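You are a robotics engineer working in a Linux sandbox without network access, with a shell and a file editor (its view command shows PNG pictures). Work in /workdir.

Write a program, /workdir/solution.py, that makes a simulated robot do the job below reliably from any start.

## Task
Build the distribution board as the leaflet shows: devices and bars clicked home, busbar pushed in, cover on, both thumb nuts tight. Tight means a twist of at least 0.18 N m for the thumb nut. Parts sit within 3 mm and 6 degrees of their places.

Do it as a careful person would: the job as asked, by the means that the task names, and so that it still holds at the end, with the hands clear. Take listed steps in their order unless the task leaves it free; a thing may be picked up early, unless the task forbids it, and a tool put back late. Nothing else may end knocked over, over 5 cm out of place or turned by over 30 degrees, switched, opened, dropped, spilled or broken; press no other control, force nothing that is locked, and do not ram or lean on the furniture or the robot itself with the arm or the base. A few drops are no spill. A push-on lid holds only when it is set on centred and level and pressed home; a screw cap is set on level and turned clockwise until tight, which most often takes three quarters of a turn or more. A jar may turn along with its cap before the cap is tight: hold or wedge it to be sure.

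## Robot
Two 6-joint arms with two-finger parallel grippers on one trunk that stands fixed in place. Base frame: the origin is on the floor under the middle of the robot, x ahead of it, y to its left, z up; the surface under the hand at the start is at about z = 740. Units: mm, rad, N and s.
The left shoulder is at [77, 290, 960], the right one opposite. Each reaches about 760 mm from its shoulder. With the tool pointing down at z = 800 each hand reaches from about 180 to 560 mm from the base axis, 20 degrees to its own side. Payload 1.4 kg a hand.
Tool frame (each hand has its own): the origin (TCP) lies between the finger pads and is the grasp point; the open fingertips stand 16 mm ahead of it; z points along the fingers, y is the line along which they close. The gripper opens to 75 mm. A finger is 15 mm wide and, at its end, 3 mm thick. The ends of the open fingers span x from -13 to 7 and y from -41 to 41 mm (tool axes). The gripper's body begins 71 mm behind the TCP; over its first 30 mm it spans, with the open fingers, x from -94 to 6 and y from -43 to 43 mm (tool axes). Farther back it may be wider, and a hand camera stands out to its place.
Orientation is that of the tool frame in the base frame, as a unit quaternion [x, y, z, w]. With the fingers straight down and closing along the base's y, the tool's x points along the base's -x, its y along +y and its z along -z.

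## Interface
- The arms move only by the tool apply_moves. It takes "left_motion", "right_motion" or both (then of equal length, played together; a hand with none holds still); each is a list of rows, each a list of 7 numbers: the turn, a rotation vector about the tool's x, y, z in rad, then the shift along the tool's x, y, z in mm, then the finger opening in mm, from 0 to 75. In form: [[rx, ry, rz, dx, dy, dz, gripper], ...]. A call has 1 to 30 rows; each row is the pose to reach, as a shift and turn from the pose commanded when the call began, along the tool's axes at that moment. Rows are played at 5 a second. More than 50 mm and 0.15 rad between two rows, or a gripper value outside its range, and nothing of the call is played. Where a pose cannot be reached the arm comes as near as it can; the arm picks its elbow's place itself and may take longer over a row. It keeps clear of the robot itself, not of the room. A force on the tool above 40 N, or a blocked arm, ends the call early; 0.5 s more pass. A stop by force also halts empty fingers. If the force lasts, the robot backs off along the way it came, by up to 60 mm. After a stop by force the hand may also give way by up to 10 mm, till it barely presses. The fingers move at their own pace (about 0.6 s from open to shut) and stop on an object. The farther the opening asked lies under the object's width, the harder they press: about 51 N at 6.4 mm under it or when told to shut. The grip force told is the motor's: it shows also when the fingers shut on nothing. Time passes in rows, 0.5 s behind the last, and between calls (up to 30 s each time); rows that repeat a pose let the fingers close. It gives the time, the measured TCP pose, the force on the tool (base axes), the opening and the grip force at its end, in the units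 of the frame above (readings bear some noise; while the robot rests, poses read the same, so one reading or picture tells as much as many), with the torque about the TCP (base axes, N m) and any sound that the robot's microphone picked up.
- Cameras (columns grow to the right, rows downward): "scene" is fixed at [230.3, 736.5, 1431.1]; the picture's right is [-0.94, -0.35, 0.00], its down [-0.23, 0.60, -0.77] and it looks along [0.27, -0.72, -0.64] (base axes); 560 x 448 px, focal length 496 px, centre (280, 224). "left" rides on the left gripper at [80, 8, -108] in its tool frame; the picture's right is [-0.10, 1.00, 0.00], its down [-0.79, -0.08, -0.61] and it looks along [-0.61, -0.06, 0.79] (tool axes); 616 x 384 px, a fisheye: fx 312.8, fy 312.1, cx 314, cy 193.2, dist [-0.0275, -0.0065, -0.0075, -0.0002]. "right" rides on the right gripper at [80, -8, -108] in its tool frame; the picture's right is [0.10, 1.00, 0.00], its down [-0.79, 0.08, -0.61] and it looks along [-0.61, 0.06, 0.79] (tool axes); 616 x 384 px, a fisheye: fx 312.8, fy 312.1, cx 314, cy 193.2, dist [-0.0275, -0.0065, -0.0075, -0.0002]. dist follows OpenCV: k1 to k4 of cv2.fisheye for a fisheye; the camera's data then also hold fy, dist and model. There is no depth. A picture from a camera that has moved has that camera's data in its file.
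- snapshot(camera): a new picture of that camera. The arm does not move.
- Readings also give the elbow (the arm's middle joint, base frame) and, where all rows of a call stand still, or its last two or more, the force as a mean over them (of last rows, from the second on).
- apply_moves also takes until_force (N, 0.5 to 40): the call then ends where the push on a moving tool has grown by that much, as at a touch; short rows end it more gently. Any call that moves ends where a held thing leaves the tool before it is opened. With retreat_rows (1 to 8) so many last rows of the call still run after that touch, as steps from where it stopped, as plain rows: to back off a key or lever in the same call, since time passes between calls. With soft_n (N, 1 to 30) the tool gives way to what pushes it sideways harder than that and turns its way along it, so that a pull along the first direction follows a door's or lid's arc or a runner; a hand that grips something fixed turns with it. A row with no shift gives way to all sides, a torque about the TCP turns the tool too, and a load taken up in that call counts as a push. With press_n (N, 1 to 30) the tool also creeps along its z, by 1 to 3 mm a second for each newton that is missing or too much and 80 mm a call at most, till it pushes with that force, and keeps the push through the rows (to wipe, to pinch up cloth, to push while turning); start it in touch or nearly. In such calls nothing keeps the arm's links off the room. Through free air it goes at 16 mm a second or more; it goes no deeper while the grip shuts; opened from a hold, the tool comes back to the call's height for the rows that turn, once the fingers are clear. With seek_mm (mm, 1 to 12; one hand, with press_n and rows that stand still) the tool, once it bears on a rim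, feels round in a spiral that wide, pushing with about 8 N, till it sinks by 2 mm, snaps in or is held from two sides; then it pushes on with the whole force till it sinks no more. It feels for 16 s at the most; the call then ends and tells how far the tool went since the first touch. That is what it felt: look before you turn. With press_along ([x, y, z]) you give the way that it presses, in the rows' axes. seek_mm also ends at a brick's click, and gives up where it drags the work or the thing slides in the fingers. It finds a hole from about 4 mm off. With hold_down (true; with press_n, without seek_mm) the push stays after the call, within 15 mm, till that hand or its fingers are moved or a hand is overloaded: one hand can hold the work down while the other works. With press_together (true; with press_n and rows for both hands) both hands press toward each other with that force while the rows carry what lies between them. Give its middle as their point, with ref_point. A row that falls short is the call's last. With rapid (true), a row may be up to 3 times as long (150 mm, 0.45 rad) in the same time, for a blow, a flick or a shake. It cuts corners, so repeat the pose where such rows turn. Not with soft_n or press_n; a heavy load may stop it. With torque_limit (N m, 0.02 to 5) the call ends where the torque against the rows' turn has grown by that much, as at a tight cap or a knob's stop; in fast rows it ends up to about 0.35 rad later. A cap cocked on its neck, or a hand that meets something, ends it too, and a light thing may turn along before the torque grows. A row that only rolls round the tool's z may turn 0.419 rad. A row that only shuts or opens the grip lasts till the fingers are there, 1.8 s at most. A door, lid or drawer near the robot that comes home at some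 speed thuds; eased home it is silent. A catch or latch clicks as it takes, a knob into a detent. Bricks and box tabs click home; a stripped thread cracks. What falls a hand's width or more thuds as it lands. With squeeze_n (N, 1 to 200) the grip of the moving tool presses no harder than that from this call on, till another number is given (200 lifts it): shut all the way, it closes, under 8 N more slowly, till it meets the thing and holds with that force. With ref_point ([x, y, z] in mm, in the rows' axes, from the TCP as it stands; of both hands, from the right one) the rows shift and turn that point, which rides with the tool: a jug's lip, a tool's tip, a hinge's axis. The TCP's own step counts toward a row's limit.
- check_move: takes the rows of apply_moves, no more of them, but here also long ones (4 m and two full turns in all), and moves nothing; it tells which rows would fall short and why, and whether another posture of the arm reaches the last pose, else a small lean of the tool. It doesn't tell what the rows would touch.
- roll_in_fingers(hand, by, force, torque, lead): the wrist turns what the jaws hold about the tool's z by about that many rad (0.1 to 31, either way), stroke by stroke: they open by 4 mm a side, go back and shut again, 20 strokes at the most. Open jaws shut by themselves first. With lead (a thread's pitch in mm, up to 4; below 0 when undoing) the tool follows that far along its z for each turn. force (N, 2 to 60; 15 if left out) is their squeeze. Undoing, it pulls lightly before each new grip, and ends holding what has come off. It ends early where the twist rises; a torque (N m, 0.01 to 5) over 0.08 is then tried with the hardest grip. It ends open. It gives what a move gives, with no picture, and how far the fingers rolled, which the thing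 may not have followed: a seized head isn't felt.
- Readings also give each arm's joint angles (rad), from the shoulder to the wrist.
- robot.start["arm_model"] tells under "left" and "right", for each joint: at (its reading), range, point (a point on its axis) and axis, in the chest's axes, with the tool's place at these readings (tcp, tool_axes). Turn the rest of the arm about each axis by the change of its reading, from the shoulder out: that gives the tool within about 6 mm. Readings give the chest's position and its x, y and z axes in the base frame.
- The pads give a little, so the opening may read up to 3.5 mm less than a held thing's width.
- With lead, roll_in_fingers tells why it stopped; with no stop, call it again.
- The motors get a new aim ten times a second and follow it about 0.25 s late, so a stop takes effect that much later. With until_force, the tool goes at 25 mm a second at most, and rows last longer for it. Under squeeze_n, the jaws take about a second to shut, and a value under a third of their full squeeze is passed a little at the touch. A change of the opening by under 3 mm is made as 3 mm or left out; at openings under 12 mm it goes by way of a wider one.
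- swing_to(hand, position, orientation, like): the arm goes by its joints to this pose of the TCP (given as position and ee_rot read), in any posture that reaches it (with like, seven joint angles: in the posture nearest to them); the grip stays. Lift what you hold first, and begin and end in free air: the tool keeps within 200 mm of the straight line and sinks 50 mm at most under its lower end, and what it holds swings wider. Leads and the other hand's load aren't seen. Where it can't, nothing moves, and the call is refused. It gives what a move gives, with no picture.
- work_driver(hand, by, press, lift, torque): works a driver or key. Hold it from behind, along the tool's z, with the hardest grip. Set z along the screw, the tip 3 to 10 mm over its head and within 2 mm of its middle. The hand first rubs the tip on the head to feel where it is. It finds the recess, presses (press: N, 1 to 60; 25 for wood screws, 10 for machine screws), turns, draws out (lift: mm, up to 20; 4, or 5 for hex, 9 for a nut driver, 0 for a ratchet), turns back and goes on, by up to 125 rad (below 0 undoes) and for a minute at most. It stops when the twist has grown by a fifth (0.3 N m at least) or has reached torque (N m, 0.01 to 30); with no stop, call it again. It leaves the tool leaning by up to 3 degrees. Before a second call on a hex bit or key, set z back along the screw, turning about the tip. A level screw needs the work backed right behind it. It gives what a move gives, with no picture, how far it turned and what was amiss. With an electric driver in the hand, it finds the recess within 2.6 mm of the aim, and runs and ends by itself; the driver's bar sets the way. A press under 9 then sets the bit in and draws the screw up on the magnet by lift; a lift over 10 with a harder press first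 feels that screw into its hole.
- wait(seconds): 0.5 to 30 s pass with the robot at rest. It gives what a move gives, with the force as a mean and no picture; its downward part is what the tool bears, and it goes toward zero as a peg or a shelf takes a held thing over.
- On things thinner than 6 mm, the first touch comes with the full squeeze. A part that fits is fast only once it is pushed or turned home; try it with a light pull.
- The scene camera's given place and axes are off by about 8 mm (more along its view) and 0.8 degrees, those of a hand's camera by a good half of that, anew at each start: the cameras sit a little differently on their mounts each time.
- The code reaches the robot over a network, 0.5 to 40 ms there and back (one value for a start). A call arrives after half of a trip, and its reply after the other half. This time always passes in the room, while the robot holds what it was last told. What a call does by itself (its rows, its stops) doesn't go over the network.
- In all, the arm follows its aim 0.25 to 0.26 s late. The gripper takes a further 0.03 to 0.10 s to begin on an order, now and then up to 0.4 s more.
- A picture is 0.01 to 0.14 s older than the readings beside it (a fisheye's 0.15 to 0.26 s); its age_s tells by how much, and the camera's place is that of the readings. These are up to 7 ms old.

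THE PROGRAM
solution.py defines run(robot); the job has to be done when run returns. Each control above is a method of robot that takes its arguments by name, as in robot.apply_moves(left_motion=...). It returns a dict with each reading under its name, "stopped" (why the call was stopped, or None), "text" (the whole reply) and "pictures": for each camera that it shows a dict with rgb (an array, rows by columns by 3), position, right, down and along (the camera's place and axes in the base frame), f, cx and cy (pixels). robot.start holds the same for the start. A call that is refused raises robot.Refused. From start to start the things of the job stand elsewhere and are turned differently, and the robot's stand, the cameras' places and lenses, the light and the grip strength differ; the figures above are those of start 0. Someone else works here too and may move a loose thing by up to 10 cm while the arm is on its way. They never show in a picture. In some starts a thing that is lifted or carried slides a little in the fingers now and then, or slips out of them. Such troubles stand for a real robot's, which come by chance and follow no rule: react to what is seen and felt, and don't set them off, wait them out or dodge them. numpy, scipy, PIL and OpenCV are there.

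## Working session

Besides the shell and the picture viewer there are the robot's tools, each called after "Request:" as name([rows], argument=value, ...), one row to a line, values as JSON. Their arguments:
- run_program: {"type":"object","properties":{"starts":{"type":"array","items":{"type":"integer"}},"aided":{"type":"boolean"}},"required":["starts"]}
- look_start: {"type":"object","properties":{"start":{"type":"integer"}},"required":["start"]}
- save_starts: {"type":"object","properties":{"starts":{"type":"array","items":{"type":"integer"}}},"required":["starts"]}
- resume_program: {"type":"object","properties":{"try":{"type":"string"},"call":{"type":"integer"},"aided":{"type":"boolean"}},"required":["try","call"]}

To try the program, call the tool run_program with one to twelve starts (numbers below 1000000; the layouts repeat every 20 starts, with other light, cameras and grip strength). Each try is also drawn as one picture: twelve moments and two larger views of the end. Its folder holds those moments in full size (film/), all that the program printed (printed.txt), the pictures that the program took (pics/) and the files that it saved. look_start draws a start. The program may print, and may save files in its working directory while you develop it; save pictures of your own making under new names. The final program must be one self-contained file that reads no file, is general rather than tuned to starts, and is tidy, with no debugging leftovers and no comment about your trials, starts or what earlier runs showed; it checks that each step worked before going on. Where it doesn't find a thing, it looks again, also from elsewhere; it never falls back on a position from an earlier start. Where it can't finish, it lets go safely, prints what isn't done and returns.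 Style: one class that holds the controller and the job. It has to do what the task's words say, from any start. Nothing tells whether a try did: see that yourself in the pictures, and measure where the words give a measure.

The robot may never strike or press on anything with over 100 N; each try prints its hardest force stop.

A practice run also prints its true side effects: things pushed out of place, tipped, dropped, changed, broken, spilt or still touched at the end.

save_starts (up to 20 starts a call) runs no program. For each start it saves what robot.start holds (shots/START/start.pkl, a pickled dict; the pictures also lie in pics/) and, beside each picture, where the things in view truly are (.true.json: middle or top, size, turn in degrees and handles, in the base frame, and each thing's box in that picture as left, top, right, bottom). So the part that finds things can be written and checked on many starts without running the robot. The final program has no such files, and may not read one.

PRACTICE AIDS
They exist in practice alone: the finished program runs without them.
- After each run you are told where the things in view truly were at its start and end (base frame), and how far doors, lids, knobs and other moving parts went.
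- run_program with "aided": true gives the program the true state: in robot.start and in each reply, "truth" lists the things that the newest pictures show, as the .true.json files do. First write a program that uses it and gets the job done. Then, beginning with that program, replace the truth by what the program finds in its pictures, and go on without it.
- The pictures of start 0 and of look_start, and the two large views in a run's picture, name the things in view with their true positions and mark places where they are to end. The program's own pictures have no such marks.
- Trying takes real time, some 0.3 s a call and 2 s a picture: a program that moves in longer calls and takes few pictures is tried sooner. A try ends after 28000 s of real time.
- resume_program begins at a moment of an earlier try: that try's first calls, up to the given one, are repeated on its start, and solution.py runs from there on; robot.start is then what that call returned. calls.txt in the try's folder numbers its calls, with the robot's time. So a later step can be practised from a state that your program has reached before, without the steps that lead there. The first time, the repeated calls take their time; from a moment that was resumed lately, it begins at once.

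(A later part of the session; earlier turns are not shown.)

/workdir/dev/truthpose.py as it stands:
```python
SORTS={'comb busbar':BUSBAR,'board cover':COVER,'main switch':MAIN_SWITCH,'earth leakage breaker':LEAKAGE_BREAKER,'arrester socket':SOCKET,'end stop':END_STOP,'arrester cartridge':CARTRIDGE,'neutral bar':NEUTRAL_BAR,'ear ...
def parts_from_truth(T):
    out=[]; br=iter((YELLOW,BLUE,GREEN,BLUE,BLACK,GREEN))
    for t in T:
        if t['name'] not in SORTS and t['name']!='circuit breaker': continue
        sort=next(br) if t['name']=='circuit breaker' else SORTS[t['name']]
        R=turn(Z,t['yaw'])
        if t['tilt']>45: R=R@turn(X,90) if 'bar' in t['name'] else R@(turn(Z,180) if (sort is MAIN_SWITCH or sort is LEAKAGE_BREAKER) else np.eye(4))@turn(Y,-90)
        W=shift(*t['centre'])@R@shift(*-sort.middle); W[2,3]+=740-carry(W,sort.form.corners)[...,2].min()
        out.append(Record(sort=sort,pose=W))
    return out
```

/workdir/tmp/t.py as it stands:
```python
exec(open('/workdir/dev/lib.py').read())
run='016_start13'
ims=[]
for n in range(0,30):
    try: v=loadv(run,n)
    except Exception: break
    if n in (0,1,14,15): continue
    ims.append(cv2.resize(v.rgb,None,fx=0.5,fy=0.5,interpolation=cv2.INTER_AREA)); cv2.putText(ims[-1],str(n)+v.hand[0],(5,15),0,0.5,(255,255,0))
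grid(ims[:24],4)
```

```bash
cd /workdir; cat src/o_plan.py src/r_job.py src/q_nuts.py src/z_run.py
```

```text
    # ---- planning how to take a part and where to put it

    def reach_costs(self, arm, tools):
        """The cost of taking up tool poses and of leaving them upward or backward."""
        room = [slack(arm.chain, motor_angles(arm.chain, arm.errors, pose))
                for pose in (tools, shift(z=30) @ tools, tools @ shift(z=-HOVER))]
        costs = penalty(np.min(room, 0), 0.05, 0.12)
        for other, tool in self.mishaps:
            if other is arm:
                alike = (tools[..., :3, :3] * tool[:3, :3]).sum((-1, -2)) > 2.8
                costs = costs + 5 * alike * (np.linalg.norm(tools[..., :3, 3] - tool[:3, 3], axis=-1) < 50)
        return costs

    def room_cost(self, arm, tool, width, solids, spare=SPARE):
        """The cost of the nearness of other things to the hand and the arm at a grip."""
        balls = np.vstack([finger_balls(width), swept(finger_balls(min(width + spare, 75)))])
        fingers = clearance(solids, carry_balls(tool, balls), 8)
        if fingers < 1:
            return np.inf
        body = self.gap(arm, motor_angles(arm.chain, arm.errors, tool), solids, swept(arm.balls))
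        return penalty(fingers, 1, 2) + penalty(body, 4, 8)

    def holding_cost(self, arm, tool, width, solids):
        return self.reach_costs(arm, tool) + self.room_cost(arm, tool, width, solids)

    def table_cost(self, tool, width):
        """Like room_cost, on a bare table."""
        fingers, body = ((balls[:, :3] @ tool[2, :3] - balls[:, 3]).min() + tool[2, 3] - TABLE_TOP
                         for balls in (finger_balls(width), self.arms[0].balls))
        return penalty(min(fingers, 8), 1, 2) + penalty(min(body, 25), 4, 8)

    def grip_costs(self, sort, pose, solids, skew=0):
        """For each arm and each grip, the cost of holding a part so at a pose."""
        sort.grips = sort.grips or grips_of(sort)
        tools = skewed(pose @ sort.grips.poses, skew)
        costs = np.array([self.reach_costs(arm, tools) for arm in self.arms])
        costs[:, (tools[:, 2, 2] > -0.4) | (np.abs(tools[:, 2, 1]) > 0.75)] = np.inf
        for side, number in np.argwhere(np.isfinite(costs)):
            costs[side, number] += self.room_cost(self.arms[side], tools[number], sort.grips.widths[number], solids)
        return costs

    def room_on_table(self, points, part, shunned=()):
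        """How far points on the table are from its edge, from all things but a part, and from the space round shunned parts."""
        solids = solids_of([self.leaflet, (TRUNK, np.eye(4))] + self.things(without=part))
        points = points * (1, 1, 0) + (TABLE_TOP + 4) * Z
        return np.min([gaps(solids, points).min(1), within(self.outline, points) - 10]
                      + [np.linalg.norm(points - middle_of(other), axis=1) - 100 for other in shunned], 0)

    def free_sites(self, part, shunned):
        """Places and headings on the table that leave room for a part."""
        form = part.sort.form
        radius = np.linalg.norm(form.high - form.low) / 2
        spots = np.array(list(itertools.product(range(280, 620, 20), range(-500, 501, 20), [TABLE_TOP])))
        room = self.room_on_table(spots, part, shunned) - min(radius, 60)
        merit, sites = np.where(room > 12, np.minimum(room, 70) - 0.06 * np.abs(spots[:, 1]), -np.inf), []
        while np.isfinite(merit.max()) and len(sites) < 250:
            sites += [site for site in (shift(*spots[merit.argmax()]) @ turn(Z, yaw) for yaw in range(0, 360, 20)) if radius < 60
                      or self.room_on_table(carry(site, form.points[::9] - part.sort.middle), part, shunned).min() > 15]
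            merit[np.linalg.norm(spots - spots[merit.argmax()], axis=1) < 75] = -np.inf
        return np.array(sites)

    def free_places(self, part, shunned):
        """Poses in which a part may be set down, and the rough cost of each grip there."""
        sort, grips, sites = part.sort, part.sort.grips, self.free_sites(part, shunned)
        awry = part.pose[2, 2] < -0.9 or not resting(sort, part.pose)
        places, costs = [], []
        for stance in sort.stances:
            if len(sites) and (awry or stance[2, 2] > 0.9 or stance[2, :3] @ part.pose[2, :3] > 0.9):
                stance = shift(*-carry(stance, sort.middle)[:2]) @ stance
                bare = np.array([self.table_cost(sites[0] @ stance @ pose, width) for pose, width in zip(grips.poses, grips.widths)])
                axes = (stance @ grips.poses)[:, 2]
                usable = np.isfinite(bare) & (axes[:, 2] < -0.4) & (np.abs(axes[:, 1]) < 0.3)
                tools = sites[:, None] @ (stance @ grips.poses[usable] @ shift(z=-15))
                places.append(sites @ stance)
                costs.append(np.full((len(sites), 2, len(bare)), np.inf))
                for side, arm in enumerate(self.arms):
                    room = slack(arm.chain, angles_of(arm.chain, tools) - arm.errors[:6])
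                    costs[-1][:, side, usable] = penalty(room, 0.15, 0.2) + bare[usable]
        return (np.concatenate(places), np.concatenate(costs)) if places else ([], [])

    def plan(self, part, seat, aside=False, shunned=()):
        """The next move that brings a part toward its seat: an arm, a grip and maybe a place to set it down on the way."""
        sort, solids = part.sort, self.obstacles(without=part)
        firsts = [self.grip_costs(sort, part.pose, solids)]
        if firsts[0].min() > 3:
            firsts += [self.grip_costs(sort, part.pose, solids, skew) + (skew / 10) ** 2 + np.where(sort.grips.widths > 46, np.inf, 0)
                       for skew in SKEWS[1:]]
        first = np.min(firsts, 0) + sort.grips.costs
        grips, twins = sort.grips, [seat @ twin for twin in sort.twins]
        lasts = np.array([self.grip_costs(sort, self.board @ twin, self.obstacles(part, self.mounted_before(sort, seat)))
                          for twin in twins])
        last = lasts.min(0) + 4 * (1 - grips.poses[:, :3, 2] @ sort.entry.way)
        if sort is NUT:
            stroke = np.isfinite(lasts + np.roll(lasts, 1, 0)).sum(0)
            last += 45 / (stroke + 0.1) + np.linalg.norm((grips.poses @ np.r_[self.arms[0].chain.wrist, 1])[:, :2], axis=1) / 12

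        def move(costs, place=None):
            side, number = np.unravel_index(costs.argmin(), costs.shape)
            return Record(arm=self.arms[side], grip=grips.poses[number], width=grips.widths[number], place=place,
                          seat=twins[lasts[:, side, number].argmin()], cost=costs.min(), taking=first[side, number],
                          skew=SKEWS[np.argmin([costs[side, number] for costs in firsts])])

        direct = move(first + last + (np.inf if aside else 0))
        if direct.cost <= first.min() + last.min() + REGRIP:
            return direct
        places, between = self.free_places(part, shunned)
        checked = set()
        for _ in range(300 if len(places) else 0):
            resting = (between + last + grips.costs).min((1, 2)) + REGRIP
            onward = np.minimum(last, (between + resting[:, None, None]).min(0)) + grips.costs
            totals = first + between + (between + onward).min((1, 2))[:, None, None] + REGRIP
            if totals.min() >= direct.cost:
                break
            chosen = np.unravel_index(totals.argmin(), totals.shape)
            spot = chosen[0]
            unchecked = {chosen, (spot, *np.unravel_index((between[spot] + onward).argmin(), first.shape))} - checked
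            if not unchecked:
                return move(totals[spot], places[spot])
            for _, side, number in unchecked:
                arm, tool = self.arms[side], places[spot] @ grips.poses[number]
                exact = self.holding_cost(arm, tool, grips.widths[number], solids)
                if exact > between[spot, side, number] + 1:
                    alike = (grips.poses[:, :3, :3] * grips.poses[number, :3, :3]).sum((1, 2)) > 2.95
                    between[spot, side, alike] = np.maximum(between[spot, side, alike], exact)
                between[spot, side, number] = exact
            checked |= unchecked
        return direct

    def mounted_before(self, sort, seat):
        """The parts that the board holds when it is a seat's turn."""
        count = [step[1] is seat for step in LEAFLET].index(True)
        return self.mounted + [Record(sort=sort, seat=seat) for sort, seat in LEAFLET[len(self.mounted):count]]

    def in_the_way(self, part):
        """The loose parts that must go for a part to be taken most easily."""
        costs = self.grip_costs(part.sort, part.pose, solids_of(self.furniture() + self.fixtures())) + part.sort.grips.costs
        near = [(other, solids_of([(other.sort.form, other.pose)])) for other in self.loose
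                if other is not part and np.linalg.norm(middle_of(other) - middle_of(part)) < 280]
        best = Record(cost=np.inf, parts=[])
        for side, number in np.transpose(np.unravel_index(costs.argsort(None), costs.shape)):
            if costs[side, number] >= best.cost:
                break
            tool, width = part.pose @ part.sort.grips.poses[number], part.sort.grips.widths[number]
            parts = [other for other, solids in near if self.room_cost(self.arms[side], tool, width, solids) > 2.5]
            best = min(best, Record(cost=costs[side, number] + 2 * REGRIP * len(parts), parts=parts), key=lambda way: way.cost)
        return best.parts


    def fingertip(self, spots, way, solids):
        """The arm and the tool pose, with its tip at the origin, that can press most easily along a way at all of some spots."""
        tools = np.array([turn(Z, heading) @ turn(Y, lean) @ turn(Z, roll - heading) @ DOWN @ shift(*-TIP)
                          for lean in range(0, 65, 5) for heading in range(0, 360, 15) for roll in range(0, 360, 15)])
        slant = tools[:, :3, 2] @ way
        costs = np.array([np.max([self.reach_costs(arm, shift(*spot) @ tools) for spot in spots], 0) for arm in self.arms])
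        costs += np.where(slant > 0.45, 25 * (1 - slant), np.inf)
        best = Record(cost=np.inf)
        for side, number in np.transpose(np.unravel_index(costs.argsort(None)[:1500], costs.shape)):
            if costs[side, number] >= best.cost - 0.5:
                break
            arm, tool = self.arms[side], tools[number]
            room = max(self.room_cost(arm, shift(*spot - 5 * way) @ tool, 0, solids, spare=0) for spot in spots)
            best = min(best, Record(cost=costs[side, number] + room, arm=arm, tool=tool), key=lambda option: option.cost)
        return best

    def ease_of(self, part, pose, solids):
        """A cost of taking a part at a pose that is low only if there are several ways, and else shrinks toward the arms."""
        costs = np.sort(self.grip_costs(part.sort, pose, solids) + part.sort.grips.costs, None)[:6]
        return np.minimum(costs, 20).mean() + min(np.linalg.norm(arm.chain.foot - pose[:3, 3]) for arm in self.arms) / 30

    def plan_drag(self, part):
        """A straight slide after which a part is easier to take, with the fingertip that does it, or None."""
        solids, points = self.obstacles(without=part), carry(part.pose, part.sort.form.points[::3])
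        balls = np.c_[points[:, :2], np.maximum(points[:, 2], points[:, 2].min() + 4), np.zeros(len(points))]
        now, options = self.ease_of(part, part.pose, solids), []
        least = min(clearance(solids, balls) - 0.5, 3)
        for heading, length in itertools.product(range(0, 360, 20), (30, 60, 100, 140)):
            way = carry(turn(Z, heading), length * X)
            if (within(self.outline, [middle_of(part) + way])[0] > 50
                    and all(clearance(solids, balls + np.r_[way * k / length, 0]) > least for k in range(5, length + 15, 5))):
                options.append((self.ease_of(part, shift(*way) @ part.pose, solids) + length / 60, way))
        spot = top_spot(part.sort.form, part.pose)
        for cost, way in sorted(options, key=lambda option: option[0])[:8]:
            finger = self.fingertip([spot, spot + way / 2, spot + way], -Z, solids) if cost < now else None
            if finger and np.isfinite(finger.cost):
                return Record(arm=finger.arm, tool=shift(*spot) @ finger.tool, way=way)
        return None
    # ---- the job

    def seat_of(self, part):
        return next(seat for sort, seat in LEAFLET[len(self.mounted):] if sort is part.sort)

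    def advance(self, part, aside=False, shunned=()):
        """Makes one move that brings a part nearer to its seat; tells whether there was any to make."""
        move = self.plan(part, self.seat_of(part), aside, shunned)
        if not move.taking < 8 and len(shunned) < 2:
            for other in self.in_the_way(part):
                if not any(other is spared for spared in shunned) and self.advance(other, True, (*shunned, part)):
                    return True
        if not (move.taking < 10 and np.isfinite(move.cost)) and self.drag(part):
            return True
        if not np.isfinite(move.cost):
            self.log("NONE", part.sort.name)  # dev
            return False
        self.log_plan(part, move)  # dev
        if self.pick(part, move):
            if move.place is None:
                self.install(move.arm, move.seat)
            else:
                self.set_down(move.arm, move.place)
        return True

    def next_part(self):
        """The part to deal with now: one that the growing assembly would hide, or else the leaflet's next."""
        for part in self.loose:
            if not part.cleared:
                now, later = (self.grip_costs(part.sort, part.pose, solids_of(self.furniture() + self.fixtures(mounted))).min()
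                              for mounted in (self.mounted, self.mounted_before(part.sort, self.seat_of(part))))
                if later > min(now + 0.7, 5):
                    return part, True
                part.cleared = True
        wanted = [part for part in self.loose if part.sort is LEAFLET[len(self.mounted)][0]]
        solids = self.obstacles
        return min(wanted, key=lambda part: self.grip_costs(part.sort, part.pose, solids(part)).min(), default=None), False

    def build(self):
        tries = 0
        while len(self.mounted) < len(LEAFLET) and tries < 16:
            count = len(self.mounted)
            self.checkpoint("step")  # dev
            if not all(any(self.put_back(arm) for _ in range(3)) for arm in self.arms if arm.held):
                break
            self.find_missing()
            part, early = self.next_part()
            if part is None:
                break
            if early:
                self.log("EARLY", part.sort.name)  # dev
                pose = part.pose
                part.cleared = not self.advance(part, True) or apart(pose, part.pose)[0] > 50
            elif not self.advance(part):
                break
            tries = tries + 1 if len(self.mounted) == count else 0

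    def work(self):
        """Does the job, takes the hands clear, and tells what is not done."""
        try:
            self.look_round()
            self.build()
        except self.robot.Refused as refusal:
            print("The robot refused a move:", refusal)
        for arm in self.readiest_arms():
            if arm.held:
                self.put_back(arm)
            self.park(arm)
        for sort, _ in LEAFLET[len(self.mounted):]:
            print("Not done:", sort.name)
    # ---- thumb nuts

    def find_stud(self, arm, seat):
        """Feels the held nut onto its stud; tells whether it sank.

        The camera errs mostly along its line of sight, so the height of a first touch also tells the error sideways."""
        sight = inverse(seat)[:3, :3] @ (seat[:3, 3] + STUD_TOP * Z - (self.tool(arm) @ arm.mount)[:3, 3])
        slant = sight[:2] / sight[2]

        def place():
            return (inverse(seat) @ self.pose(arm))[:3, 3]

        def touch(spot, height):
            self.settle(arm, seat @ shift(*spot, height + 6), 0.9, tries=5)
            self.servo(arm, seat @ shift(*spot, height + 2))
            self.push(arm, seat @ shift(*spot, height - 3), -2 * Z)
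            return place()[2]

        top = touch(2.5 * unit(slant)[::-1] * (1, -1), STUD_TOP)
        centre = slant * (top + FLEX - STUD_TOP)
        self.log("NUT top", top, centre)  # dev
        for attempt in range(4 if abs(top - STUD_TOP) < 8 else 0):
            self.glide(arm, seat @ shift(*place()[:2], top + 7))
            touch(centre, top)
            drag = 1.0
            for count in range(10 + 5 * attempt):
                miss = place() - (*centre, top)
                self.log("  chord", count, miss, drag)  # dev
                if miss[2] < -1.8 or np.linalg.norm(miss[:2]) > 5.5:
                    break
                spot = centre + min(1.2 + 0.25 * count, 3.5) * np.array([np.cos(2.4 * count), np.sin(2.4 * count)])
                way = unit(spot - place()[:2])
                self.push(arm, seat @ shift(*spot, top), seat[:3, :3] @ np.r_[drag * way, -2.5], step=6.0)
                drag = np.clip(drag + 0.25 * (spot - place()[:2]) @ way, 0, 4.5)
            self.push(arm, seat @ shift(*place()[:2], top - 6), -4 * Z)
            if 4.5 < top - place()[2] < 9:
                self.push(arm, self.pose(arm), -Z)
                return True
        return False

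    def stroke_ends(self, arm, seat):
        """How far, in degrees, the hand may turn about a stud: counterclockwise and clockwise."""
        solids = self.obstacles()

        def free(degrees):
            tool = seat @ turn(Z, degrees) @ arm.grip
            return (slack(arm.chain, motor_angles(arm.chain, arm.errors, tool)) > 0.06
                    and np.isfinite(self.room_cost(arm, tool, arm.width, solids)))

        return [[0, *itertools.takewhile(free, range(0, 48 * step, step))][-1] for step in (5, -5)]

    def sweep(self, arm, seat, start, end, force=0):
        """Rows that turn the hand about a stud, bearing down on it."""
        return [self.bearing(arm, seat @ turn(Z, degrees), -force * Z)
                for degrees in np.linspace(start, end, int(abs(end - start) / 7.5) + 2)]

    def screw_on(self, arm, seat):
        """Puts the held nut on its stud and turns it down, stroke by stroke; tells whether it is tight."""
        part = arm.held
        if not self.find_stud(arm, seat):
            self.glide(arm, shift(z=18) @ self.pose(arm))
            return False
        found = inverse(seat) @ self.tool(arm)
        arm.grip = centred = frame(arm.grip[:3, :3], (0, 0, 12)) @ shift(*-PAD)
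        start, end = self.stroke_ends(arm, seat)
        start -= (start - end) % 45 * (start - end > 45)
        arm.grip, spin, turned, torque = found, 0, 0, 0
        self.log("NUT ends", start, end)  # dev
        while torque < TIGHT and turned < 9 * 360 and start - end > 15 and self.holding(arm):
            if spin > end:
                step = min(spin - end, 3 if torque > 0.22 else 10 if turned > 5.5 * 360 else 52)
                self.play(arm, self.sweep(arm, seat, spin, spin - step, 3)[1:], 0)
                spin, turned, torque = spin - step, turned + step, self.read(arm, "ft_torque")[2]
                self.log("NUT step", turned, spin, untwist(inverse(seat @ turn(Z, spin)) @ self.pose(arm))[[0,1,2,5]] * [1,1,1,57.3], torque, self.read(arm, "width"), self.probe(arm, seat))  # dev
            else:
                rest = self.sweep(arm, seat, end, end)
                arm.grip, spin = centred, start
                back = self.sweep(arm, seat, end, start)
                self.play(arm, rest + back[:1] + back + back[-1:] * 4, [0] * 2 + [arm.width + SPARE] * (len(back) + 2) + [0] * 3)
        if arm.held:
            self.let_go(arm)
            if torque < TIGHT:
                self.lose(part)
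        return torque >= TIGHT
def run(robot):
    robot = Counting(robot)  # dev
    BoardBuilder(robot).work()
```

```bash
cd /workdir; cat src/p_handle.py; cat dev/hooks.py dev/plantest.py dev/build.py
```

```text
    # ---- handling parts

    def best_fit(self, views, form, expected, starts, others, firm, enough):
        """Fits a shape from one start after another, till one of them shows enough of its edges."""
        best = Record(score=-1)
        for start in starts:
            best = max(best, fit_pose(views, form, start, (14, 10, 7, 5, 3, 2), others, firm, expected), key=lambda fit: fit.score)
            if best.score > enough:
                break
        return best

    def refit(self, part, view, spread=15):
        """Fits a loose part, whose place is known within some millimetres, to a view."""
        starts = [shift(x, y) @ part.pose for x, y in itertools.product((0, -spread / 2, spread / 2), repeat=2)]
        return self.best_fit([view], part.sort.form, part.pose, starts, self.things(without=part),
                             leeway(part.sort, part.pose, spread, 10), 0.55)

    def locate(self, part, view, spread=15):
        """The pose at which a view shows a loose part, or None if it is not there any more."""
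        fit = self.refit(part, view, spread)
        gain, area = colour_gain(view, part.sort.form, fit.pose, self.things(without=part), 2)
        self.log("refit", part.sort.name, fit.score, gain / (area + 1), fit.count, fit.pose[:3, 3] - part.pose[:3, 3], apart(fit.pose, part.pose)[1])  # dev
        if fit.score < 0.3 or gain < -0.25 * area:
            self.lose(part)
            return None
        part.pose = grounded(part.sort, fit.pose) if resting(part.sort, part.pose) else fit.pose
        return fit.pose

    def check_grip(self, view):
        """Finds how the part sits in the fingers."""
        arm = view.arm
        slides = [np.eye(4), shift(z=6), shift(x=6), shift(x=-6)] + [turn(Y, degrees) for degrees in (-10, 10, -22, 22)]
        starts = [self.tool(arm) @ shift(*PAD) @ slide @ shift(*-PAD) @ inverse(arm.grip) for slide in slides]
        firm = firmness(arm.grip @ shift(*PAD), (4, 0.4, 4), (1, 6, 1))
        fit = self.best_fit([view], arm.held.sort.form, starts[0], starts, self.things(), firm, 0.5)
        self.log("grip", fit.score, fit.count, untwist(inverse(arm.grip) @ inverse(fit.pose) @ self.tool(arm)) * [1, 1, 1, 57, 57, 57])  # dev
        arm.grip = inverse(fit.pose) @ self.tool(arm)

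    def holding(self, arm):
        """Tells whether a hand still holds its part; if not, that part counts as lost."""
        if arm.held and not -5 < self.read(arm, "width") - arm.width < 2.5:
            self.log("LOST", arm.held.sort.name, self.read(arm, "width"), arm.width)  # dev
            part, tool = arm.held, self.tool(arm)
            self.let_go(arm)
            self.lose(part)
            self.mishaps.append((arm, tool))
        return arm.held is not None

    def take_aim(self, part, move):
        """Brings the open hand before a loose part; gives the tool pose that takes it, or None if the move does not fit."""
        def tool_at(pose):
            return skewed(pose @ move.grip, move.skew)

        arm, planned = move.arm, tool_at(part.pose)
        sight = unit(middle_of(part) - (planned @ shift(z=-HOVER) @ arm.mount)[:3, 3])
        # A low camera hardly tells how far away a part is, so it looks from above first.
        overview = sight[2] > -0.55 and self.look_at(arm, middle_of(part), 0.4 * sight - Z, 200)
        if overview and self.locate(part, overview) is None:
            return None
        hover = tool_at(part.pose) @ shift(z=-HOVER)
        if not self.travel(arm, self.posture(arm, hover), min(move.width + SPARE, 75)):
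            return None
        seen = self.locate(part, self.snap(arm), 2 if overview else 15)
        if seen is None or np.greater(apart(tool_at(seen), hover @ shift(z=HOVER)), (16, 10)).any():
            return None
        cost = self.holding_cost(arm, tool_at(part.pose), move.width, self.obstacles(without=part))
        self.log("aim", cost, move.taking, apart(tool_at(part.pose), planned)[0])  # dev
        return tool_at(seen) if cost < move.taking + 4 or apart(tool_at(part.pose), planned)[0] < 3 else None

    def pick(self, part, move):
        """Takes a loose part; tells whether it is held."""
        arm, planned = move.arm, skewed(part.pose @ move.grip, move.skew)
        tool = self.take_aim(part, move)
        if tool is None:
            self.log("REPLAN")  # dev
            self.mishaps.append((arm, planned))
            return False
        arrived = (self.settle(arm, tool @ shift(z=-22), 1.6) and np.linalg.norm(self.servo(arm, tool @ shift(z=-8))) < 9
                   and self.settle(arm, tool, 1.2, tries=3))
        if not arrived:
            self.log("BLOCKED PICK")  # dev
            self.mishaps.append((arm, planned))
            self.glide(arm, tool @ shift(z=-HOVER))
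            return False
        off = untwist(inverse(tool) @ self.tool(arm))
        self.hold(arm, 2, 0)
        self.hold(arm, 2)
        arm.held, arm.grip, arm.width = part, move.grip @ twist(off * (1, 0, 1, 0, 1, 0)), move.width
        self.loose = [other for other in self.loose if other is not part]
        if self.holding(arm):
            self.glide(arm, shift(z=18) @ self.pose(arm))
        return self.holding(arm)

    def let_go(self, arm):
        """Eases off, opens the fingers and draws them back."""
        part, arm.held = arm.held, None
        part.pose, arm.grip = self.pose(arm), np.eye(4)
        self.aim_at(arm, self.angles(arm) + 0.5 * arm.trim, 25.0)
        tool = self.tool(arm)
        self.hold(arm, 2, min(max(arm.width, self.read(arm, "width")) + SPARE, 75))
        self.glide(arm, tool @ shift(z=-HOVER), 14.0)

    def set_down(self, arm, place):
        """Stands the held part on the table; tells whether the hand is free."""
        part = arm.held
        arrived = self.travel(arm, self.posture(arm, shift(z=20) @ place))
        if self.holding(arm) and arrived:
            self.check_grip(self.snap(arm))
        if not (arm.held and arrived and np.isfinite(self.holding_cost(arm, shift(z=4) @ place @ arm.grip, arm.width, self.obstacles()))):
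            self.mishaps.append((arm, place @ arm.grip))
            return arm.held is None
        self.settle(arm, shift(z=7) @ place, 2.0)
        self.push(arm, shift(z=-2) @ place, -3 * Z)
        self.log("down", untwist(inverse(place) @ self.pose(arm)) * [1, 1, 1, 57, 57, 57])  # dev
        if self.holding(arm):
            self.let_go(arm)
            self.loose.append(part)
            part.pose = grounded(part.sort, part.pose)
            if apart(part.pose, place)[1] > 15:
                self.lose(part)
        return True

    def put_back(self, arm):
        """Sets the held part down wherever that is easiest, tilted if it has turned too far in the fingers."""
        part, solids = arm.held, self.obstacles()
        level = self.free_places(part, ())[0]
        tilted = DOWN @ inverse(arm.grip)
        tilted = shift(*-carry(tilted, part.sort.middle)[:2], -carry(tilted, part.sort.form.corners)[..., 2].min()) @ tilted
        places = np.concatenate([level, [shift(*carry(place, part.sort.middle)[:2], TABLE_TOP) @ turn(Z, 40 * k) @ tilted
                                         for k, place in enumerate(level)]])
        tools = places @ arm.grip
        costs = (self.reach_costs(arm, tools) + np.linalg.norm(tools[:, :3, 3] - self.tool(arm)[:3, 3], axis=1) / 200
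                 + np.repeat((0, 15), len(level)) + [self.table_cost(tool, arm.width) for tool in tools])
        options = [(costs[k] + self.room_cost(arm, tools[k], arm.width, solids), k) for k in costs.argsort()[:80]]
        return any(self.set_down(arm, places[k]) for cost, k in sorted(options)[:2] if np.isfinite(cost))

    def drag(self, part):
        """Slides a part that is hard to take where it lies, with a fingertip on its top; tells whether it tried."""
        slide = self.plan_drag(part)
        if slide is None:
            return False
        arm, planned = slide.arm, middle_of(part)
        self.log("DRAG", part.sort.name, arm.name, planned, slide.way, slide.tool[:3, 2])  # dev
        if not self.travel(arm, self.posture(arm, shift(z=30) @ slide.tool @ shift(z=-20)), 0):
            self.mishaps.append((arm, slide.tool))
            return True
        seen = self.locate(part, self.snap(arm))
        if seen is not None and np.linalg.norm(carry(seen, part.sort.middle) - planned) < 15:
            tool = shift(*carry(seen, part.sort.middle) - planned) @ slide.tool
            self.settle(arm, shift(z=8) @ tool, 1.5)
            self.push(arm, tool, -4 * Z, TIP)
            shares = np.linspace(0, 1, int(np.linalg.norm(slide.way) / 5))
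            self.play(arm, [self.bearing(arm, shift(*share * slide.way) @ tool, -4 * Z, TIP) + arm.trim for share in shares])
            self.glide(arm, shift(z=30) @ self.tool(arm))
            part.pose = shift(*slide.way) @ part.pose
            self.lose(part)
        return True

    # ---- fitting parts

    def sight_assembly(self, view, others):
        """The pose of the board as one view finds it, which is the most exact for that hand near that place."""
        form = joined([(BOARD, np.eye(4))] + [(part.sort.form, part.seat) for part in self.mounted])
        others = others + [(part.sort.form, part.pose) for part in self.loose]
        fit = fit_pose([view], form, self.board, (10, 7, 5, 3, 2, 2), others, firmness(np.eye(4), 2.5, 0.3), self.board)
        self.log("local board", fit.score, fit.count, untwist(inverse(self.board) @ fit.pose) * [1, 1, 1, 57, 57, 57])  # dev
        return fit.pose

    def before(self, sort, seat, distance, aside=0.0):
        """The pose on the board of a part that is on its way into a seat."""
        return shift(*aside * sort.entry.aside - distance * sort.entry.way) @ seat

    def stand_by(self, arm, seat):
        """The posture in which a held part waits near its seat for the last look."""
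        sort, solids, balls = arm.held.sort, self.obstacles(), self.riding_balls(arm, ())
        postures = [self.posture(arm, self.board @ self.before(sort, seat, sort.entry.lead + extra, aside))
                    for extra, aside in ((5, 14), (5, 9), (17, 14), (17, 9), (32, 9))]
        return max(postures, key=lambda angles: min(self.gap(arm, angles, solids, balls), 9, 200 * slack(arm.chain, angles)))

    def ease_in(self, arm, board, seat):
        """Creeps up to a seat, and enters it only once the part is in line."""
        sort = arm.held.sort
        way, depth = board[:3, :3] @ sort.entry.way, sort.entry.depth
        self.settle(arm, board @ self.before(sort, seat, sort.entry.lead, 5), 1.5, tries=4)
        for distance in np.arange(sort.entry.lead - 5, depth + 7, -5):
            self.servo(arm, board @ self.before(sort, seat, distance, 5))
        distance = depth + 6.0
        while distance > depth - 4:
            miss = self.servo(arm, board @ self.before(sort, seat, distance, 0.3))
            distance -= 2.2 if np.linalg.norm(np.cross(miss, way)) < 0.9 or distance < depth + 1 else 0.6
        for distance in np.arange(distance - 2, 0, -5):
            self.servo(arm, board @ self.before(sort, seat, distance))

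    def drive(self, arm, pose, way, forces, point=(0, 0, 0)):
        """Pushes harder and harder till something clicks, then eases off; tells whether it did."""
        clicks = self.clicks
        for force in forces:
            whole = self.push(arm, pose, force * way, point)
            self.log("PUSH", force, untwist(inverse(pose) @ self.pose(arm)) * [1, 1, 1, 57, 57, 57])  # dev
            if self.clicks > clicks or not whole:
                break
        self.push(arm, pose, 2 * way, point)
        return self.clicks > clicks

    def inspect(self, arm, part, seat):
        """Looks at a part that should be in its seat; tells whether it is, and the board's pose."""
        view = self.snap(arm)
        board = self.sight_assembly(view, [(part.sort.form, self.board @ seat)])
        others = [(form, board @ inverse(self.board) @ pose) for form, pose in self.fixtures()]
        starts = [board @ self.before(part.sort, seat, distance) for distance in (0, 5, part.sort.entry.depth)]
        fit = self.best_fit([view], part.sort.form, starts[0], starts, others, firmness(np.eye(4), 4, 3), 0.5)
        self.log("INSPECT", part.sort.name, fit.score, fit.count, untwist(inverse(board @ seat) @ fit.pose) * [1, 1, 1, 57, 57, 57])  # dev
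        part.pose = self.board @ inverse(board) @ fit.pose
        return fit.score > 0.25 and np.less(apart(fit.pose, board @ seat), (3.2, 5)).all(), board

    def press_home(self, part, seat, board):
        """Presses a part that lies in its seat with shut fingers; tells whether it clicked."""
        way, spot = board[:3, :3] @ part.sort.entry.way, carry(board @ seat, part.sort.entry.button)
        solids = solids_of(self.furniture() + self.things() + [(part.sort.form, self.board @ seat)])
        best = self.fingertip([carry(self.board @ seat, part.sort.entry.button)], way, solids)
        self.log("PRESS", best.cost, best.cost < 99 and (best.arm.name, best.tool[:3, 2]))  # dev
        if not np.isfinite(best.cost):
            return False
        arm, tool = best.arm, shift(*spot) @ best.tool
        self.loose.append(part)
        away = shift(*-14 * way) @ tool @ shift(z=-10)
        arrived = self.travel(arm, self.posture(arm, away), 0)
        self.loose.pop()
        if not arrived:
            self.mishaps.append((arm, tool))
            return False
        tool = self.sight_assembly(self.snap(arm), [(part.sort.form, part.pose)]) @ inverse(board) @ tool
        self.settle(arm, shift(*-5 * way) @ tool, 1.0)
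        self.servo(arm, tool)
        clicked = self.drive(arm, tool, unit(2 * way + tool[:3, 2]), (6, 14, 20, 24, 28, 32), TIP)
        self.glide(arm, away)
        return clicked

    def push_in(self, arm, board, seat):
        """Pushes the held part into a seat, and tells whether it is home; one that sticks is drawn back."""
        part, sort, clicks = arm.held, arm.held.sort, self.clicks
        self.ease_in(arm, board, seat)
        way = board[:3, :3] @ sort.entry.way
        self.push(arm, board @ seat, 5 * way)
        short = (board @ seat - self.pose(arm))[:3, 3] @ way
        self.log("SHORT", short)  # dev
        self.checkpoint("in", arm=arm, seat=seat, board=board)  # dev
        forces = (9,) if sort.entry.button is None else (10, 15, 19, 23, 27)
        clicked = self.clicks > clicks or short < 7 and self.drive(arm, board @ seat, way, forces)
        short = (board @ seat - self.pose(arm))[:3, 3] @ way
        self.log("SHORT", short, clicked)  # dev
        if not self.holding(arm):
            return False
        if not clicked and short > 3.5:
            self.glide(arm, board @ self.before(sort, seat, sort.entry.lead + 5, 2))
            return False
        self.let_go(arm)
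        placed, board = self.inspect(arm, part, seat)
        if clicked or placed and (sort.entry.button is None or any(self.press_home(part, seat, board) for _ in range(2))):
            return True
        self.loose.append(part)
        return False

    def install(self, arm, seat):
        """Brings the held part into a seat, in up to three goes."""
        part = arm.held
        for _ in range(3):
            if not (arm.held and self.travel(arm, self.stand_by(arm, seat)) and self.holding(arm)):
                break
            view = self.snap(arm)
            self.check_grip(view)
            board = self.sight_assembly(view, [(part.sort.form, self.pose(arm))])
            hand = carry_balls(self.board @ seat @ arm.grip, np.vstack([arm.balls, finger_balls(arm.width)]))
            if clearance(self.obstacles(), hand) < -1.5:
                self.log("GRIP WONT DO")  # dev
                break
            if self.screw_on(arm, board @ seat) if part.sort is NUT else self.push_in(arm, board, seat):
                part.seat = seat
                self.mounted.append(part)
                return
        self.mishaps.append((arm, self.board @ seat @ arm.grip))
import pickle, time, os, json
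np.set_printoptions(precision=2,suppress=True,linewidth=220)
_LOG=open('log.txt','w',buffering=1); _N=[0]; _T0=time.time()
class Counting:
    def __init__(self,r): self.r=r; self.start=r.start; self.Refused=r.Refused
    def __getattr__(self,k):
        f=getattr(self.r,k)
        def g(**kw): _N[0]+=1; return f(**kw)
        return g
def _log(self,*a): print('%.1f'%self.reading['clock'],*[('%.2f'%x if isinstance(x,float) else x) for x in a],file=_LOG)
def _extra(r): return ' | '.join(l[:300] for l in r['text'].split('\n') if not l.startswith(('left_','right_','chest','clock','stops so','right joints','left joints')))
LIMIT=2400
def _log_move(self,arm,rows,options):
    if self.reading['clock']>LIMIT: raise RuntimeError('time limit')
    r=self.reading; m=self.read_pose(arm)
    _log(self,'  #%d'%_N[0],arm.name[0],len(rows),'rows',m[:3,3].round(1),'err',(m[:3,3]-arm.aim[:3,3]).round(1),'F',self.read(arm,'ft_force'),'w',r[arm.name+'_width'],'g',r[arm.name+'_grasp_force'],options or '',_extra(r))
_V=[0]
def _log_view(self,view,reply):
    view.n=_V[0]; _V[0]+=1; a=view.arm
    self.truth=reply.get('truth')
    pickle.dump(dict(hand=a.name,rgb=reply['pictures'][a.name]['rgb'],lens=a.lens,opening=view.opening,angles=view.angles,chain=a.chain,errors=a.errors,mount=a.mount,board=self.board,truth=reply.get('truth'),clock=self.reading['clock'],grip=a.grip,held=a.held and a.held.sort.name,loose=[(p.sort.name,p.pose) for p in self.loose],mounted=[(p.sort.name,p.seat) for p in self.mounted],other=[(o.chain,o.errors,self.angles(o)) for o in self.arms if o is not a][0]),open('v%03d.pkl'%view.n,'wb'))
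    _log(self,'  #%d'%_N[0],'view',view.n,a.name)
def _log_plan(self,p,m):
    lean=lambda P:np.degrees(np.arccos(-(P@m.grip)[2,2]))
    self.log('PLAN',p.sort.name,m.arm.name,m.cost,'w',m.width,'lean',lean(p.pose),lean(self.board@m.seat if m.place is None else m.place),'skew',m.skew,'at',middle_of(p).round(),'seat' if m.place is None else m.place[:3,3],'real %.0f cpu %.0f'%(time.time()-_T0,time.process_time()))
_SHARED={**{s.name:s for s,_ in LEAFLET},**{'seat%d'%k:s for k,(_,s) in enumerate(LEAFLET)}}
def _checkpoint(self,tag,**extra):
    class P(pickle.Pickler):
        def persistent_id(s,o):
            for k,v in _SHARED.items():
                if v is o: return k
    with open('cp%04d.pkl'%_N[0],'wb') as f: P(f).dump(({k:v for k,v in self.__dict__.items() if k not in('robot','reading','views')},extra))
    self.log('CHECKPOINT',tag,_N[0])
def restore(robot,run,call):
    class U(pickle.Unpickler):
        def persistent_load(s,k): return _SHARED[k]
    d,extra=U(open('/workdir/runs/%s/cp%04d.pkl'%(run,call),'rb')).load()
    b=BoardBuilder.__new__(BoardBuilder); b.__dict__.update(d); b.robot=Counting(robot); b.reading=robot.start; _N[0]=call
    return b,Record(**extra)
BoardBuilder.log=_log; BoardBuilder.log_move=_log_move; BoardBuilder.log_view=_log_view; BoardBuilder.log_plan=_log_plan; BoardBuilder.checkpoint=_checkpoint
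BoardBuilder.probe=lambda *a:''
import time,sys
exec(open('/workdir/dev/lib.py').read()); exec(open('/workdir/dev/truthpose.py').read())
OUT=[]
def _log(b,*a):
    if a[0] in('EARLY','NONE','NUDGE'): OUT.append(' %s %s'%(a[0],a[1][:9]))
BoardBuilder.log=_log; BoardBuilder.checkpoint=lambda *a,**k:None
def _lp(b,p,m):
    lean=lambda P:np.degrees(np.arccos(-(P@m.grip)[2,2]))
    OUT.append(' %s:%s%.0f[%.0f>%.0f]%s%s'%(p.sort.name[:2]+p.sort.name.split()[-1][:3],m.arm.name[0],m.cost,lean(p.pose),lean(b.board@m.seat if m.place is None else m.place),'s' if m.skew else '','|' if m.place is None else ''))
BoardBuilder.log_plan=_lp
def _pick(b,p,m): m.arm.held=p; b.loose=[q for q in b.loose if q is not p]; return True
def _down(b,arm,place): p=arm.held; p.pose=place; b.loose.append(p); arm.held=None
def _inst(b,arm,seat): p=arm.held; p.seat=seat; b.mounted.append(p); arm.held=None
def _fm(b):
    while len(b.mounted)<17 and LEAFLET[len(b.mounted)][0] in b.missing():
        b.mounted.append(Record(sort=LEAFLET[len(b.mounted)][0],seat=LEAFLET[len(b.mounted)][1]))
        if len(b.mounted)==17: raise StopIteration
def _drag(b,part):
    d=b.plan_drag(part)
    if d: part.pose=shift(*d.way)@part.pose; OUT.append(' DRAG %s %s %s lean %.0f'%(part.sort.name[-8:],d.arm.name[0],d.way[:2].round(),np.degrees(np.arccos(-d.tool[2,2]))))
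    return d is not None
BoardBuilder.pick=_pick; BoardBuilder.set_down=_down; BoardBuilder.install=_inst; BoardBuilder.find_missing=_fm; BoardBuilder.drag=_drag
def mock(s):
    st=pickle.load(open(f'/workdir/shots/{s%20}/start.pkl','rb')); b=BoardBuilder(Record(start=st)); rng=np.random.default_rng(s)
    T=json.load(open(f'/workdir/shots/{s%20}/pics/000_scene.true.json'))['things']; b.loose=parts_from_truth(T)
    B=json.load(open('/workdir/tmp/boards.json'))[str(s%20)]; b.board=shift(B[0],B[1],748)@turn(Z,B[2])
    b.leaflet=(LEAFLET_STAND,shift(B[0]+200,B[1],740)); b.unsure=False; b.outline=np.float32([[[150,-540]],[[900,-540]],[[900,640]],[[150,640]]])
    for p in b.loose: p.cleared=False
    if s>=20:
        for a in b.arms: a.errors=rng.normal(size=len(ERROR_SPREAD))*ERROR_SPREAD*0.8
    return b
if __name__=='__main__':
  for s in map(int,sys.argv[1:]):
    b=mock(s); t=time.time(); OUT.clear()
    try: b.build()
    except StopIteration: pass
    print(s,'OK' if len(b.mounted)==17 else 'FAIL %d'%len(b.mounted),sum(':' in o for o in OUT),'moves %.0fs'%(time.time()-t),''.join(OUT) if os.environ.get('V') else ''.join(o for o in OUT if ':' not in o),flush=True)
import sys,glob,re
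def source():
    src=''
    for f in sorted(glob.glob('/workdir/src/[a-z]_*.py')):
        t=open(f).read().strip('\n')
        src+=('' if not src else '\n\n' if t.startswith('    ') else '\n\n\n')+t
    return src+'\n'
if __name__=='__main__':
    # build.py final | build.py dev [experiment.py ...] [NAME=value ...]
    src=source()
    if sys.argv[1]=='final':
        src=''.join(l for l in src.splitlines(True) if not l.rstrip().endswith('# dev'))
    else:
        src+='\n\n'+open('/workdir/dev/hooks.py').read()+''.join('\n'+(f+'\n' if '=' in f else open('/workdir/dev/'+f).read()) for f in sys.argv[2:])
    compile(src,'solution.py','exec'); open('/workdir/solution.py','w').write(src); print(len(src.splitlines()),'lines')
```

```bash
cd /workdir; cat /tmp/t.py; cat dev/lib.py | sed -n 1,135p | cut -c1-260 | grep -n "^def \|^[A-Za-z_]*=" ; cat dev/dt.sh dev/dettest.py dev/dlib.py dev/lg.sh dev/raw.sh; ls runs | tail -20
```

```text
exec(open('/workdir/dev/lib.py').read())
import time
for s in ():
    t=time.time(); g=grips_of(s); print(s.name,len(g.costs),'%.1f s'%(time.time()-t))
# hunt for mounted parts in 207's last search
run='031_start207'; n1=view_at(run,1364.9); views=[loadv(run,n) for n in range(n1-11,n1+1)]
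for v in views: v.smooth=balanced(v.rgb,v.clear)
n1=view_at(run,571.6); views=[loadv(run,n) for n in range(n1-11,n1+1)]
for v in views: v.smooth=balanced(v.rgb,v.clear)
v=views[-1]; items=[(SORT[k],v.board@s) for k,s in v.mounted]+[(SORT[k],p) for k,p in v.loose]
for i,(sort,pose) in enumerate(items):
    if pose[1,3]>60: continue
    known=[(BOARD,v.board)]+[(s.form,p) for j,(s,p) in enumerate(items) if j!=i]; SEEN.clear(); t=time.time()
    f=detect_fallen(views,Record(sort=sort,pose=shift(40,-30,40)@pose@turn(X,70)),known)
    print(sort.name,'%.0f s'%(time.time()-t),f and ('%.2f %.2f'%(f.edges,f.colours),np.round(min((apart(f.pose@w,pose) for w in sort.twins),key=lambda a:a[1]),1)),[(round(g.edges,2),round(g.colours,2),int(min(apart(g.pose@w,pose)[1] for w in sort.twins))) for g in SEEN],flush=True)
6:def campose(p):
8:def oldlog(run):
16:def zoom(rgb,boxx,sc,path,grid=20,gain=1.0,pts=()):
26:def prep(v,mount=None):
32:def fit1(v,form,pose,reaches=(12,8,5,3,2,2),others=(),prior=None):
42:def overlay(v,items,boxx=None,sc=2,gain=1.2):
48:def grid(ims,cols,path='/workdir/tmp/a.png'):
53:def refine(pieces,obs,iters=4,fixed=(),show=True,reach=3,others=None):
80:def loadv(run,n,final=None):
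85:def partviews(run):
91:def crop(v,P,r,size=300,gain=None,items=()):
101:SORT={s.name:s for s,_ in LEAFLET}
102:def seen(run,n,name,r=70,size=400,refit=True):
110:def views_before(run,pat):
116:_SHARED={**{s.name:s for s,_ in LEAFLET},**{'seat%d'%k:s for k,(_,s) in enumerate(LEAFLET)}}
117:def loadcp(run,call):
123:def scene_of(v):
128:def full(run,n,sc=1,boxx=None,marks=True,gain=1.3):
130:def view_at(run,t):
cd /workdir; (python dev/dettest.py 0 1 2 3 4 5 6 > /tmp/o1 2>&1 &  python dev/dettest.py 7 8 9 10 11 12 13 14 > /tmp/o2 2>&1; wait); cat /tmp/o1 /tmp/o2
exec(open('/workdir/dev/dlib.py').read())
import time
for run in [SETS[int(k)] for k in sys.argv[1:]]:
    views,board=bset(run); T=true_parts(run)
    if os.environ.get('NOCAL'): views=[v for v in views if not 2<=v.n<8 and not 19<=v.n<24]; maps=np.array([paint_maps(views,l) for l in range(12)])
    else: maps=cached_maps(run,views)
    pass; t1=time.time(); SEEN.clear()
    out=table_outline(maps); leaf=find_leaflet(maps)
    G=GRID.reshape(-1,3); cells=np.flatnonzero(maps[0,0].ravel()<0.8); cells=cells[within(out,G[cells])>8]
    known=[(BOARD,board),(LEAFLET_STAND,leaf)]
    found=detect(views,maps,cells,[s for s,_ in LEAFLET],known); txt=[]
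    for b in SEEN:
        tp=min(T,key=lambda p:np.linalg.norm(middle_of(p)-middle_of(b))); d=np.linalg.norm(middle_of(tp)-middle_of(b)); ang=min(apart(tp.pose@w,b.pose)[1] for w in tp.sort.twins)
        good=any(b is f for f in found); right=b.sort is NUT and b.edges>0.45 or tp.sort is b.sort and d<8 and ang<8
        if good!=right or (good and (b.edges<0.4 or b.colours<0.28)) or (not good and b.edges>0.22 and b.colours>0.1):
            txt.append('\n  %-22s'%b.sort.name+' %s g %.0f col %.2f edges %.2f n%d '%(middle_of(b)[:2].round(),b.gain,b.colours,b.edges,len(b.sights))+('OK' if right else '?? %s %.0f %.0f'%(tp.sort.name,d,ang))+('' if good else ' REJECT'))
    txt.insert(0,['%s %.2f'%(p.sort.name[-6:],m) for p in found for m in [identify(p,[p.sort],known+[(q.sort.form,q.pose) for q in found if q is not p])] if m<0.45])
    print(run,len(found),len(SEEN),'%.0f s'%(time.time()-t1),*txt,flush=True)
    pickle.dump([(p.sort.name,p.pose,[(v.n,P) for v,P in p.sights]) for p in found],open('/workdir/tmp/found_%s.pkl'%run,'wb'))
exec(open('/workdir/dev/lib.py').read()); exec(open('/workdir/dev/truthpose.py').read())
BOARDS=json.load(open('/workdir/tmp/boards.json'))
def survey_set(run,n=None):
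    """views of a survey with the final calibration, board, truth parts in the program's frame"""
    if n is None:
        n=0
        for l in open(f'/workdir/runs/{run}/log.txt'):
            if 'gauge' in l or 'SURVEYED' in l: break
            n+=' view ' in l
    views=[loadv(run,k) for k in range(n)]
    last={v.hand:v for v in views}; fin=views[-1]; errors={fin.hand:fin.errors,('left' if fin.hand=='right' else 'right'):fin.other[1]}
    keep=[]; seen={}
    for v in views:
        seen[v.hand]=seen.get(v.hand,0)+1
        if seen[v.hand]<=2: continue
        v.errors=errors[v.hand]; v.camera=v.pose=true_pose(v.chain,v.errors,v.angles)@v.mount; keep.append(v)
    key=int(run.split('start')[1])%20; B=BOARDS[str(key)]; gauge=fin.board@inverse(shift(B[0],B[1],748)@turn(Z,B[2]))
    parts=parts_from_truth(json.load(open(f'/workdir/shots/{key}/pics/000_scene.true.json'))['things'])
    for p in parts: p.pose=gauge@p.pose
    return keep,fin.board,parts
SETS=['030_start101','029_start102','029_start103','029_start104','030_start105','030_start106','030_start108','030_start109','030_start112','030_start114','030_start116','016_start0','016_start10','016_start11','016_start13']
def near_views(views,P,k=6,far=480):
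    c=[(np.linalg.norm(v.camera[:3,3]-P),v) for v in views if in_sight(v,project(v.lens,carry(inverse(v.camera),P)))]
    return [v for d,v in sorted(c,key=lambda e:e[0])[:k] if d<far]
def true_parts(run):
    return [Record(sort=SORT[k],pose=P) for k,P in pickle.load(open('/workdir/tmp/refined.pkl','rb'))[run]]
def bset(run):
    views,board,_=survey_set(run)
    for v in views: v.smooth=balanced(v.rgb,v.clear)
    return views,board
def cached_maps(run,views,fresh=False):
    f='/workdir/tmp/maps_%s.npy'%run
    if fresh or not os.path.exists(f): np.save(f,np.array([paint_maps(views,l) for l in range(12)]).astype(np.float16))
    return np.load(f).astype(np.float32)
#!/bin/bash
# lg.sh run [from] [to] : compact log
awk -v a=${2:-0} -v b=${3:-99999} '$1>=a && $1<=b' /workdir/runs/$1/log.txt | grep -E "PLAN|refit| grip|SHORT|INSPECT|PRESS|LOST|NONE|ROUTE|ROLL|heard|stopped|EARLY|REFIND|WONT|gauge|FOUND|HUNT|DRAG|DROP|SEARCH|GONE|REPLAN|BLOCKED|NUT|Error" | sed -E 's/ real [0-9]+ cpu [0-9]+//; s/ +/ /g; s/\[ /[/g; s/ \]/]/g; s/; the commanded.*//; s/earth leakage breaker/RCD/; s/breaker/br/; s/\.00//g; s/ rows \[[^]]*\]//; s/ w [0-9.]+ g [0-9.]+//' | cut -c1-170
#!/bin/bash
awk -v a=$2 -v b=$3 '$1>=a && $1<=b' /workdir/runs/$1/log.txt | sed -E 's/ +/ /g; s/\[ /[/g; s/ \]/]/g; s/; the commanded.*//; s/\.00//g; s/ rows//' | grep -v "${4:-XXX}" | cut -c1-150
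025_start0
026_start0
027_start0
028_start0
029_start101
029_start102
029_start103
029_start104
030_start101
030_start105
030_start106
030_start108
030_start109
030_start112
030_start114
030_start116
031_start200
031_start203
031_start207
031_start211
```

```bash
cd /workdir; sed -n 95,135p dev/lib.py; (time python dev/plantest.py 0 5 11 12 14 16) 2>&1 | tail -12
```

```text
    im=cv2.remap(v.rgb,project(v.lens,D).astype(np.float32),None,cv2.INTER_CUBIC)
    gain=gain or min(2.5,230/np.percentile(im.max(2),98)); im=np.clip(im*gain,0,255).astype(np.uint8)
    for i,(form,pose) in enumerate(items):
        e=visible_edges(v,form,pose,list(items[:i])+list(items[i+1:]),spacing=2.5); Q=carry(pose,form.points[e.index]); Q=Q/(Q@z)[:,None]
        for a,b in zip(Q@x,Q@y): cv2.circle(im,(int((a*d/2/r*size+size/2-.5)*16),int((b*d/2/r*size+size/2-.5)*16)),12,(255,0,255) if i%2==0 else (0,255,255),-1,cv2.LINE_AA,4)
    return im
SORT={s.name:s for s,_ in LEAFLET}
def seen(run,n,name,r=70,size=400,refit=True):
    """crop of a loose part in a saved view with the fitted overlay"""
    v=loadv(run,n); sort=SORT[name]
    cands=[p for k,p in v.loose if k==name]; P=min(cands,key=lambda p:np.linalg.norm(p[:3,3]-v.tool[:3,3]))
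    if refit:
        b=BoardBuilder.__new__(BoardBuilder); b.board=v.board; b.mounted=[Record(sort=SORT[k],seat=s) for k,s in v.mounted]; b.loose=[Record(sort=SORT[k],pose=p) for k,p in v.loose]
        f=b.refit([p for p in b.loose if p.pose is P][0],[v]); P=f.pose; print(n,name,'%.2f'%f.score,P[:3,3])
    return crop(v,carry(P,sort.middle),r,size,items=[(sort.form,inverse(v.camera)@P)])
def views_before(run,pat):
    last=None
    for l in open(f'/workdir/runs/{run}/log.txt'):
        m=re.search(r'view (\d+)',l)
        if m: last=int(m[1])
        if re.search(pat,l): yield last
_SHARED={**{s.name:s for s,_ in LEAFLET},**{'seat%d'%k:s for k,(_,s) in enumerate(LEAFLET)}}
def loadcp(run,call):
    class U(pickle.Unpickler):
        def persistent_load(s,k): return _SHARED[k]
    d,extra=U(open('/workdir/runs/%s/cp%04d.pkl'%(run,call),'rb')).load()
    b=BoardBuilder.__new__(BoardBuilder); b.__dict__.update(d); b.log=lambda *a:print(*a)
    return b,Record(**extra)
def scene_of(v):
    into=inverse(v.camera); items=[]
    if v.held: items.append((SORT[v.held].form,into@v.tool@inverse(v.grip)))
    items.append((joined([(BOARD,np.eye(4))]+[(SORT[k].form,s) for k,s in v.mounted]),into@v.board))
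    return items+[(SORT[k].form,into@p) for k,p in v.loose]
def full(run,n,sc=1,boxx=None,marks=True,gain=1.3):
    v=loadv(run,n); return overlay(v,scene_of(v) if marks else [],boxx,sc,gain)
def view_at(run,t):
    best=None
    for l in open(f'/workdir/runs/{run}/log.txt'):
        m=re.search(r'view (\d+)',l)
        if m and float(l.split()[0])<=t+0.01: best=int(m[1])
    return best
0 FAIL 0 9 moves 146s  EARLY busbar DRAG tral bar r [-60.   0.] lean 0 DRAG tral bar r [-60.   0.] lean 0 DRAG tral bar r [-60.   0.] lean 0 DRAG tral bar r [-60.   0.] lean 0 DRAG tral bar r [-60.   0.] lean 0 DRAG tral bar r [-60.   0.] lean 0 DRAG tral bar r [-60.   0.] lean 0
5 OK 25 moves 37s  EARLY arrester  DRAG r socket r [-140.    0.] lean 30
11 OK 27 moves 37s  EARLY busbar EARLY cover DRAG cover r [-132.   48.] lean 25
12 OK 28 moves 40s  EARLY busbar EARLY main swit DRAG n switch l [-107.   90.] lean 25
14 OK 28 moves 42s  EARLY busbar DRAG busbar l [-50.  87.] lean 35 DRAG busbar l [17. 98.] lean 15
16 OK 26 moves 37s  EARLY busbar EARLY cover DRAG cover r [-50. -87.] lean 25 EARLY earth lea DRAG  breaker l [-94.  34.] lean 40

real	5m40.474s
user	5m26.272s
sys	0m11.349s
```

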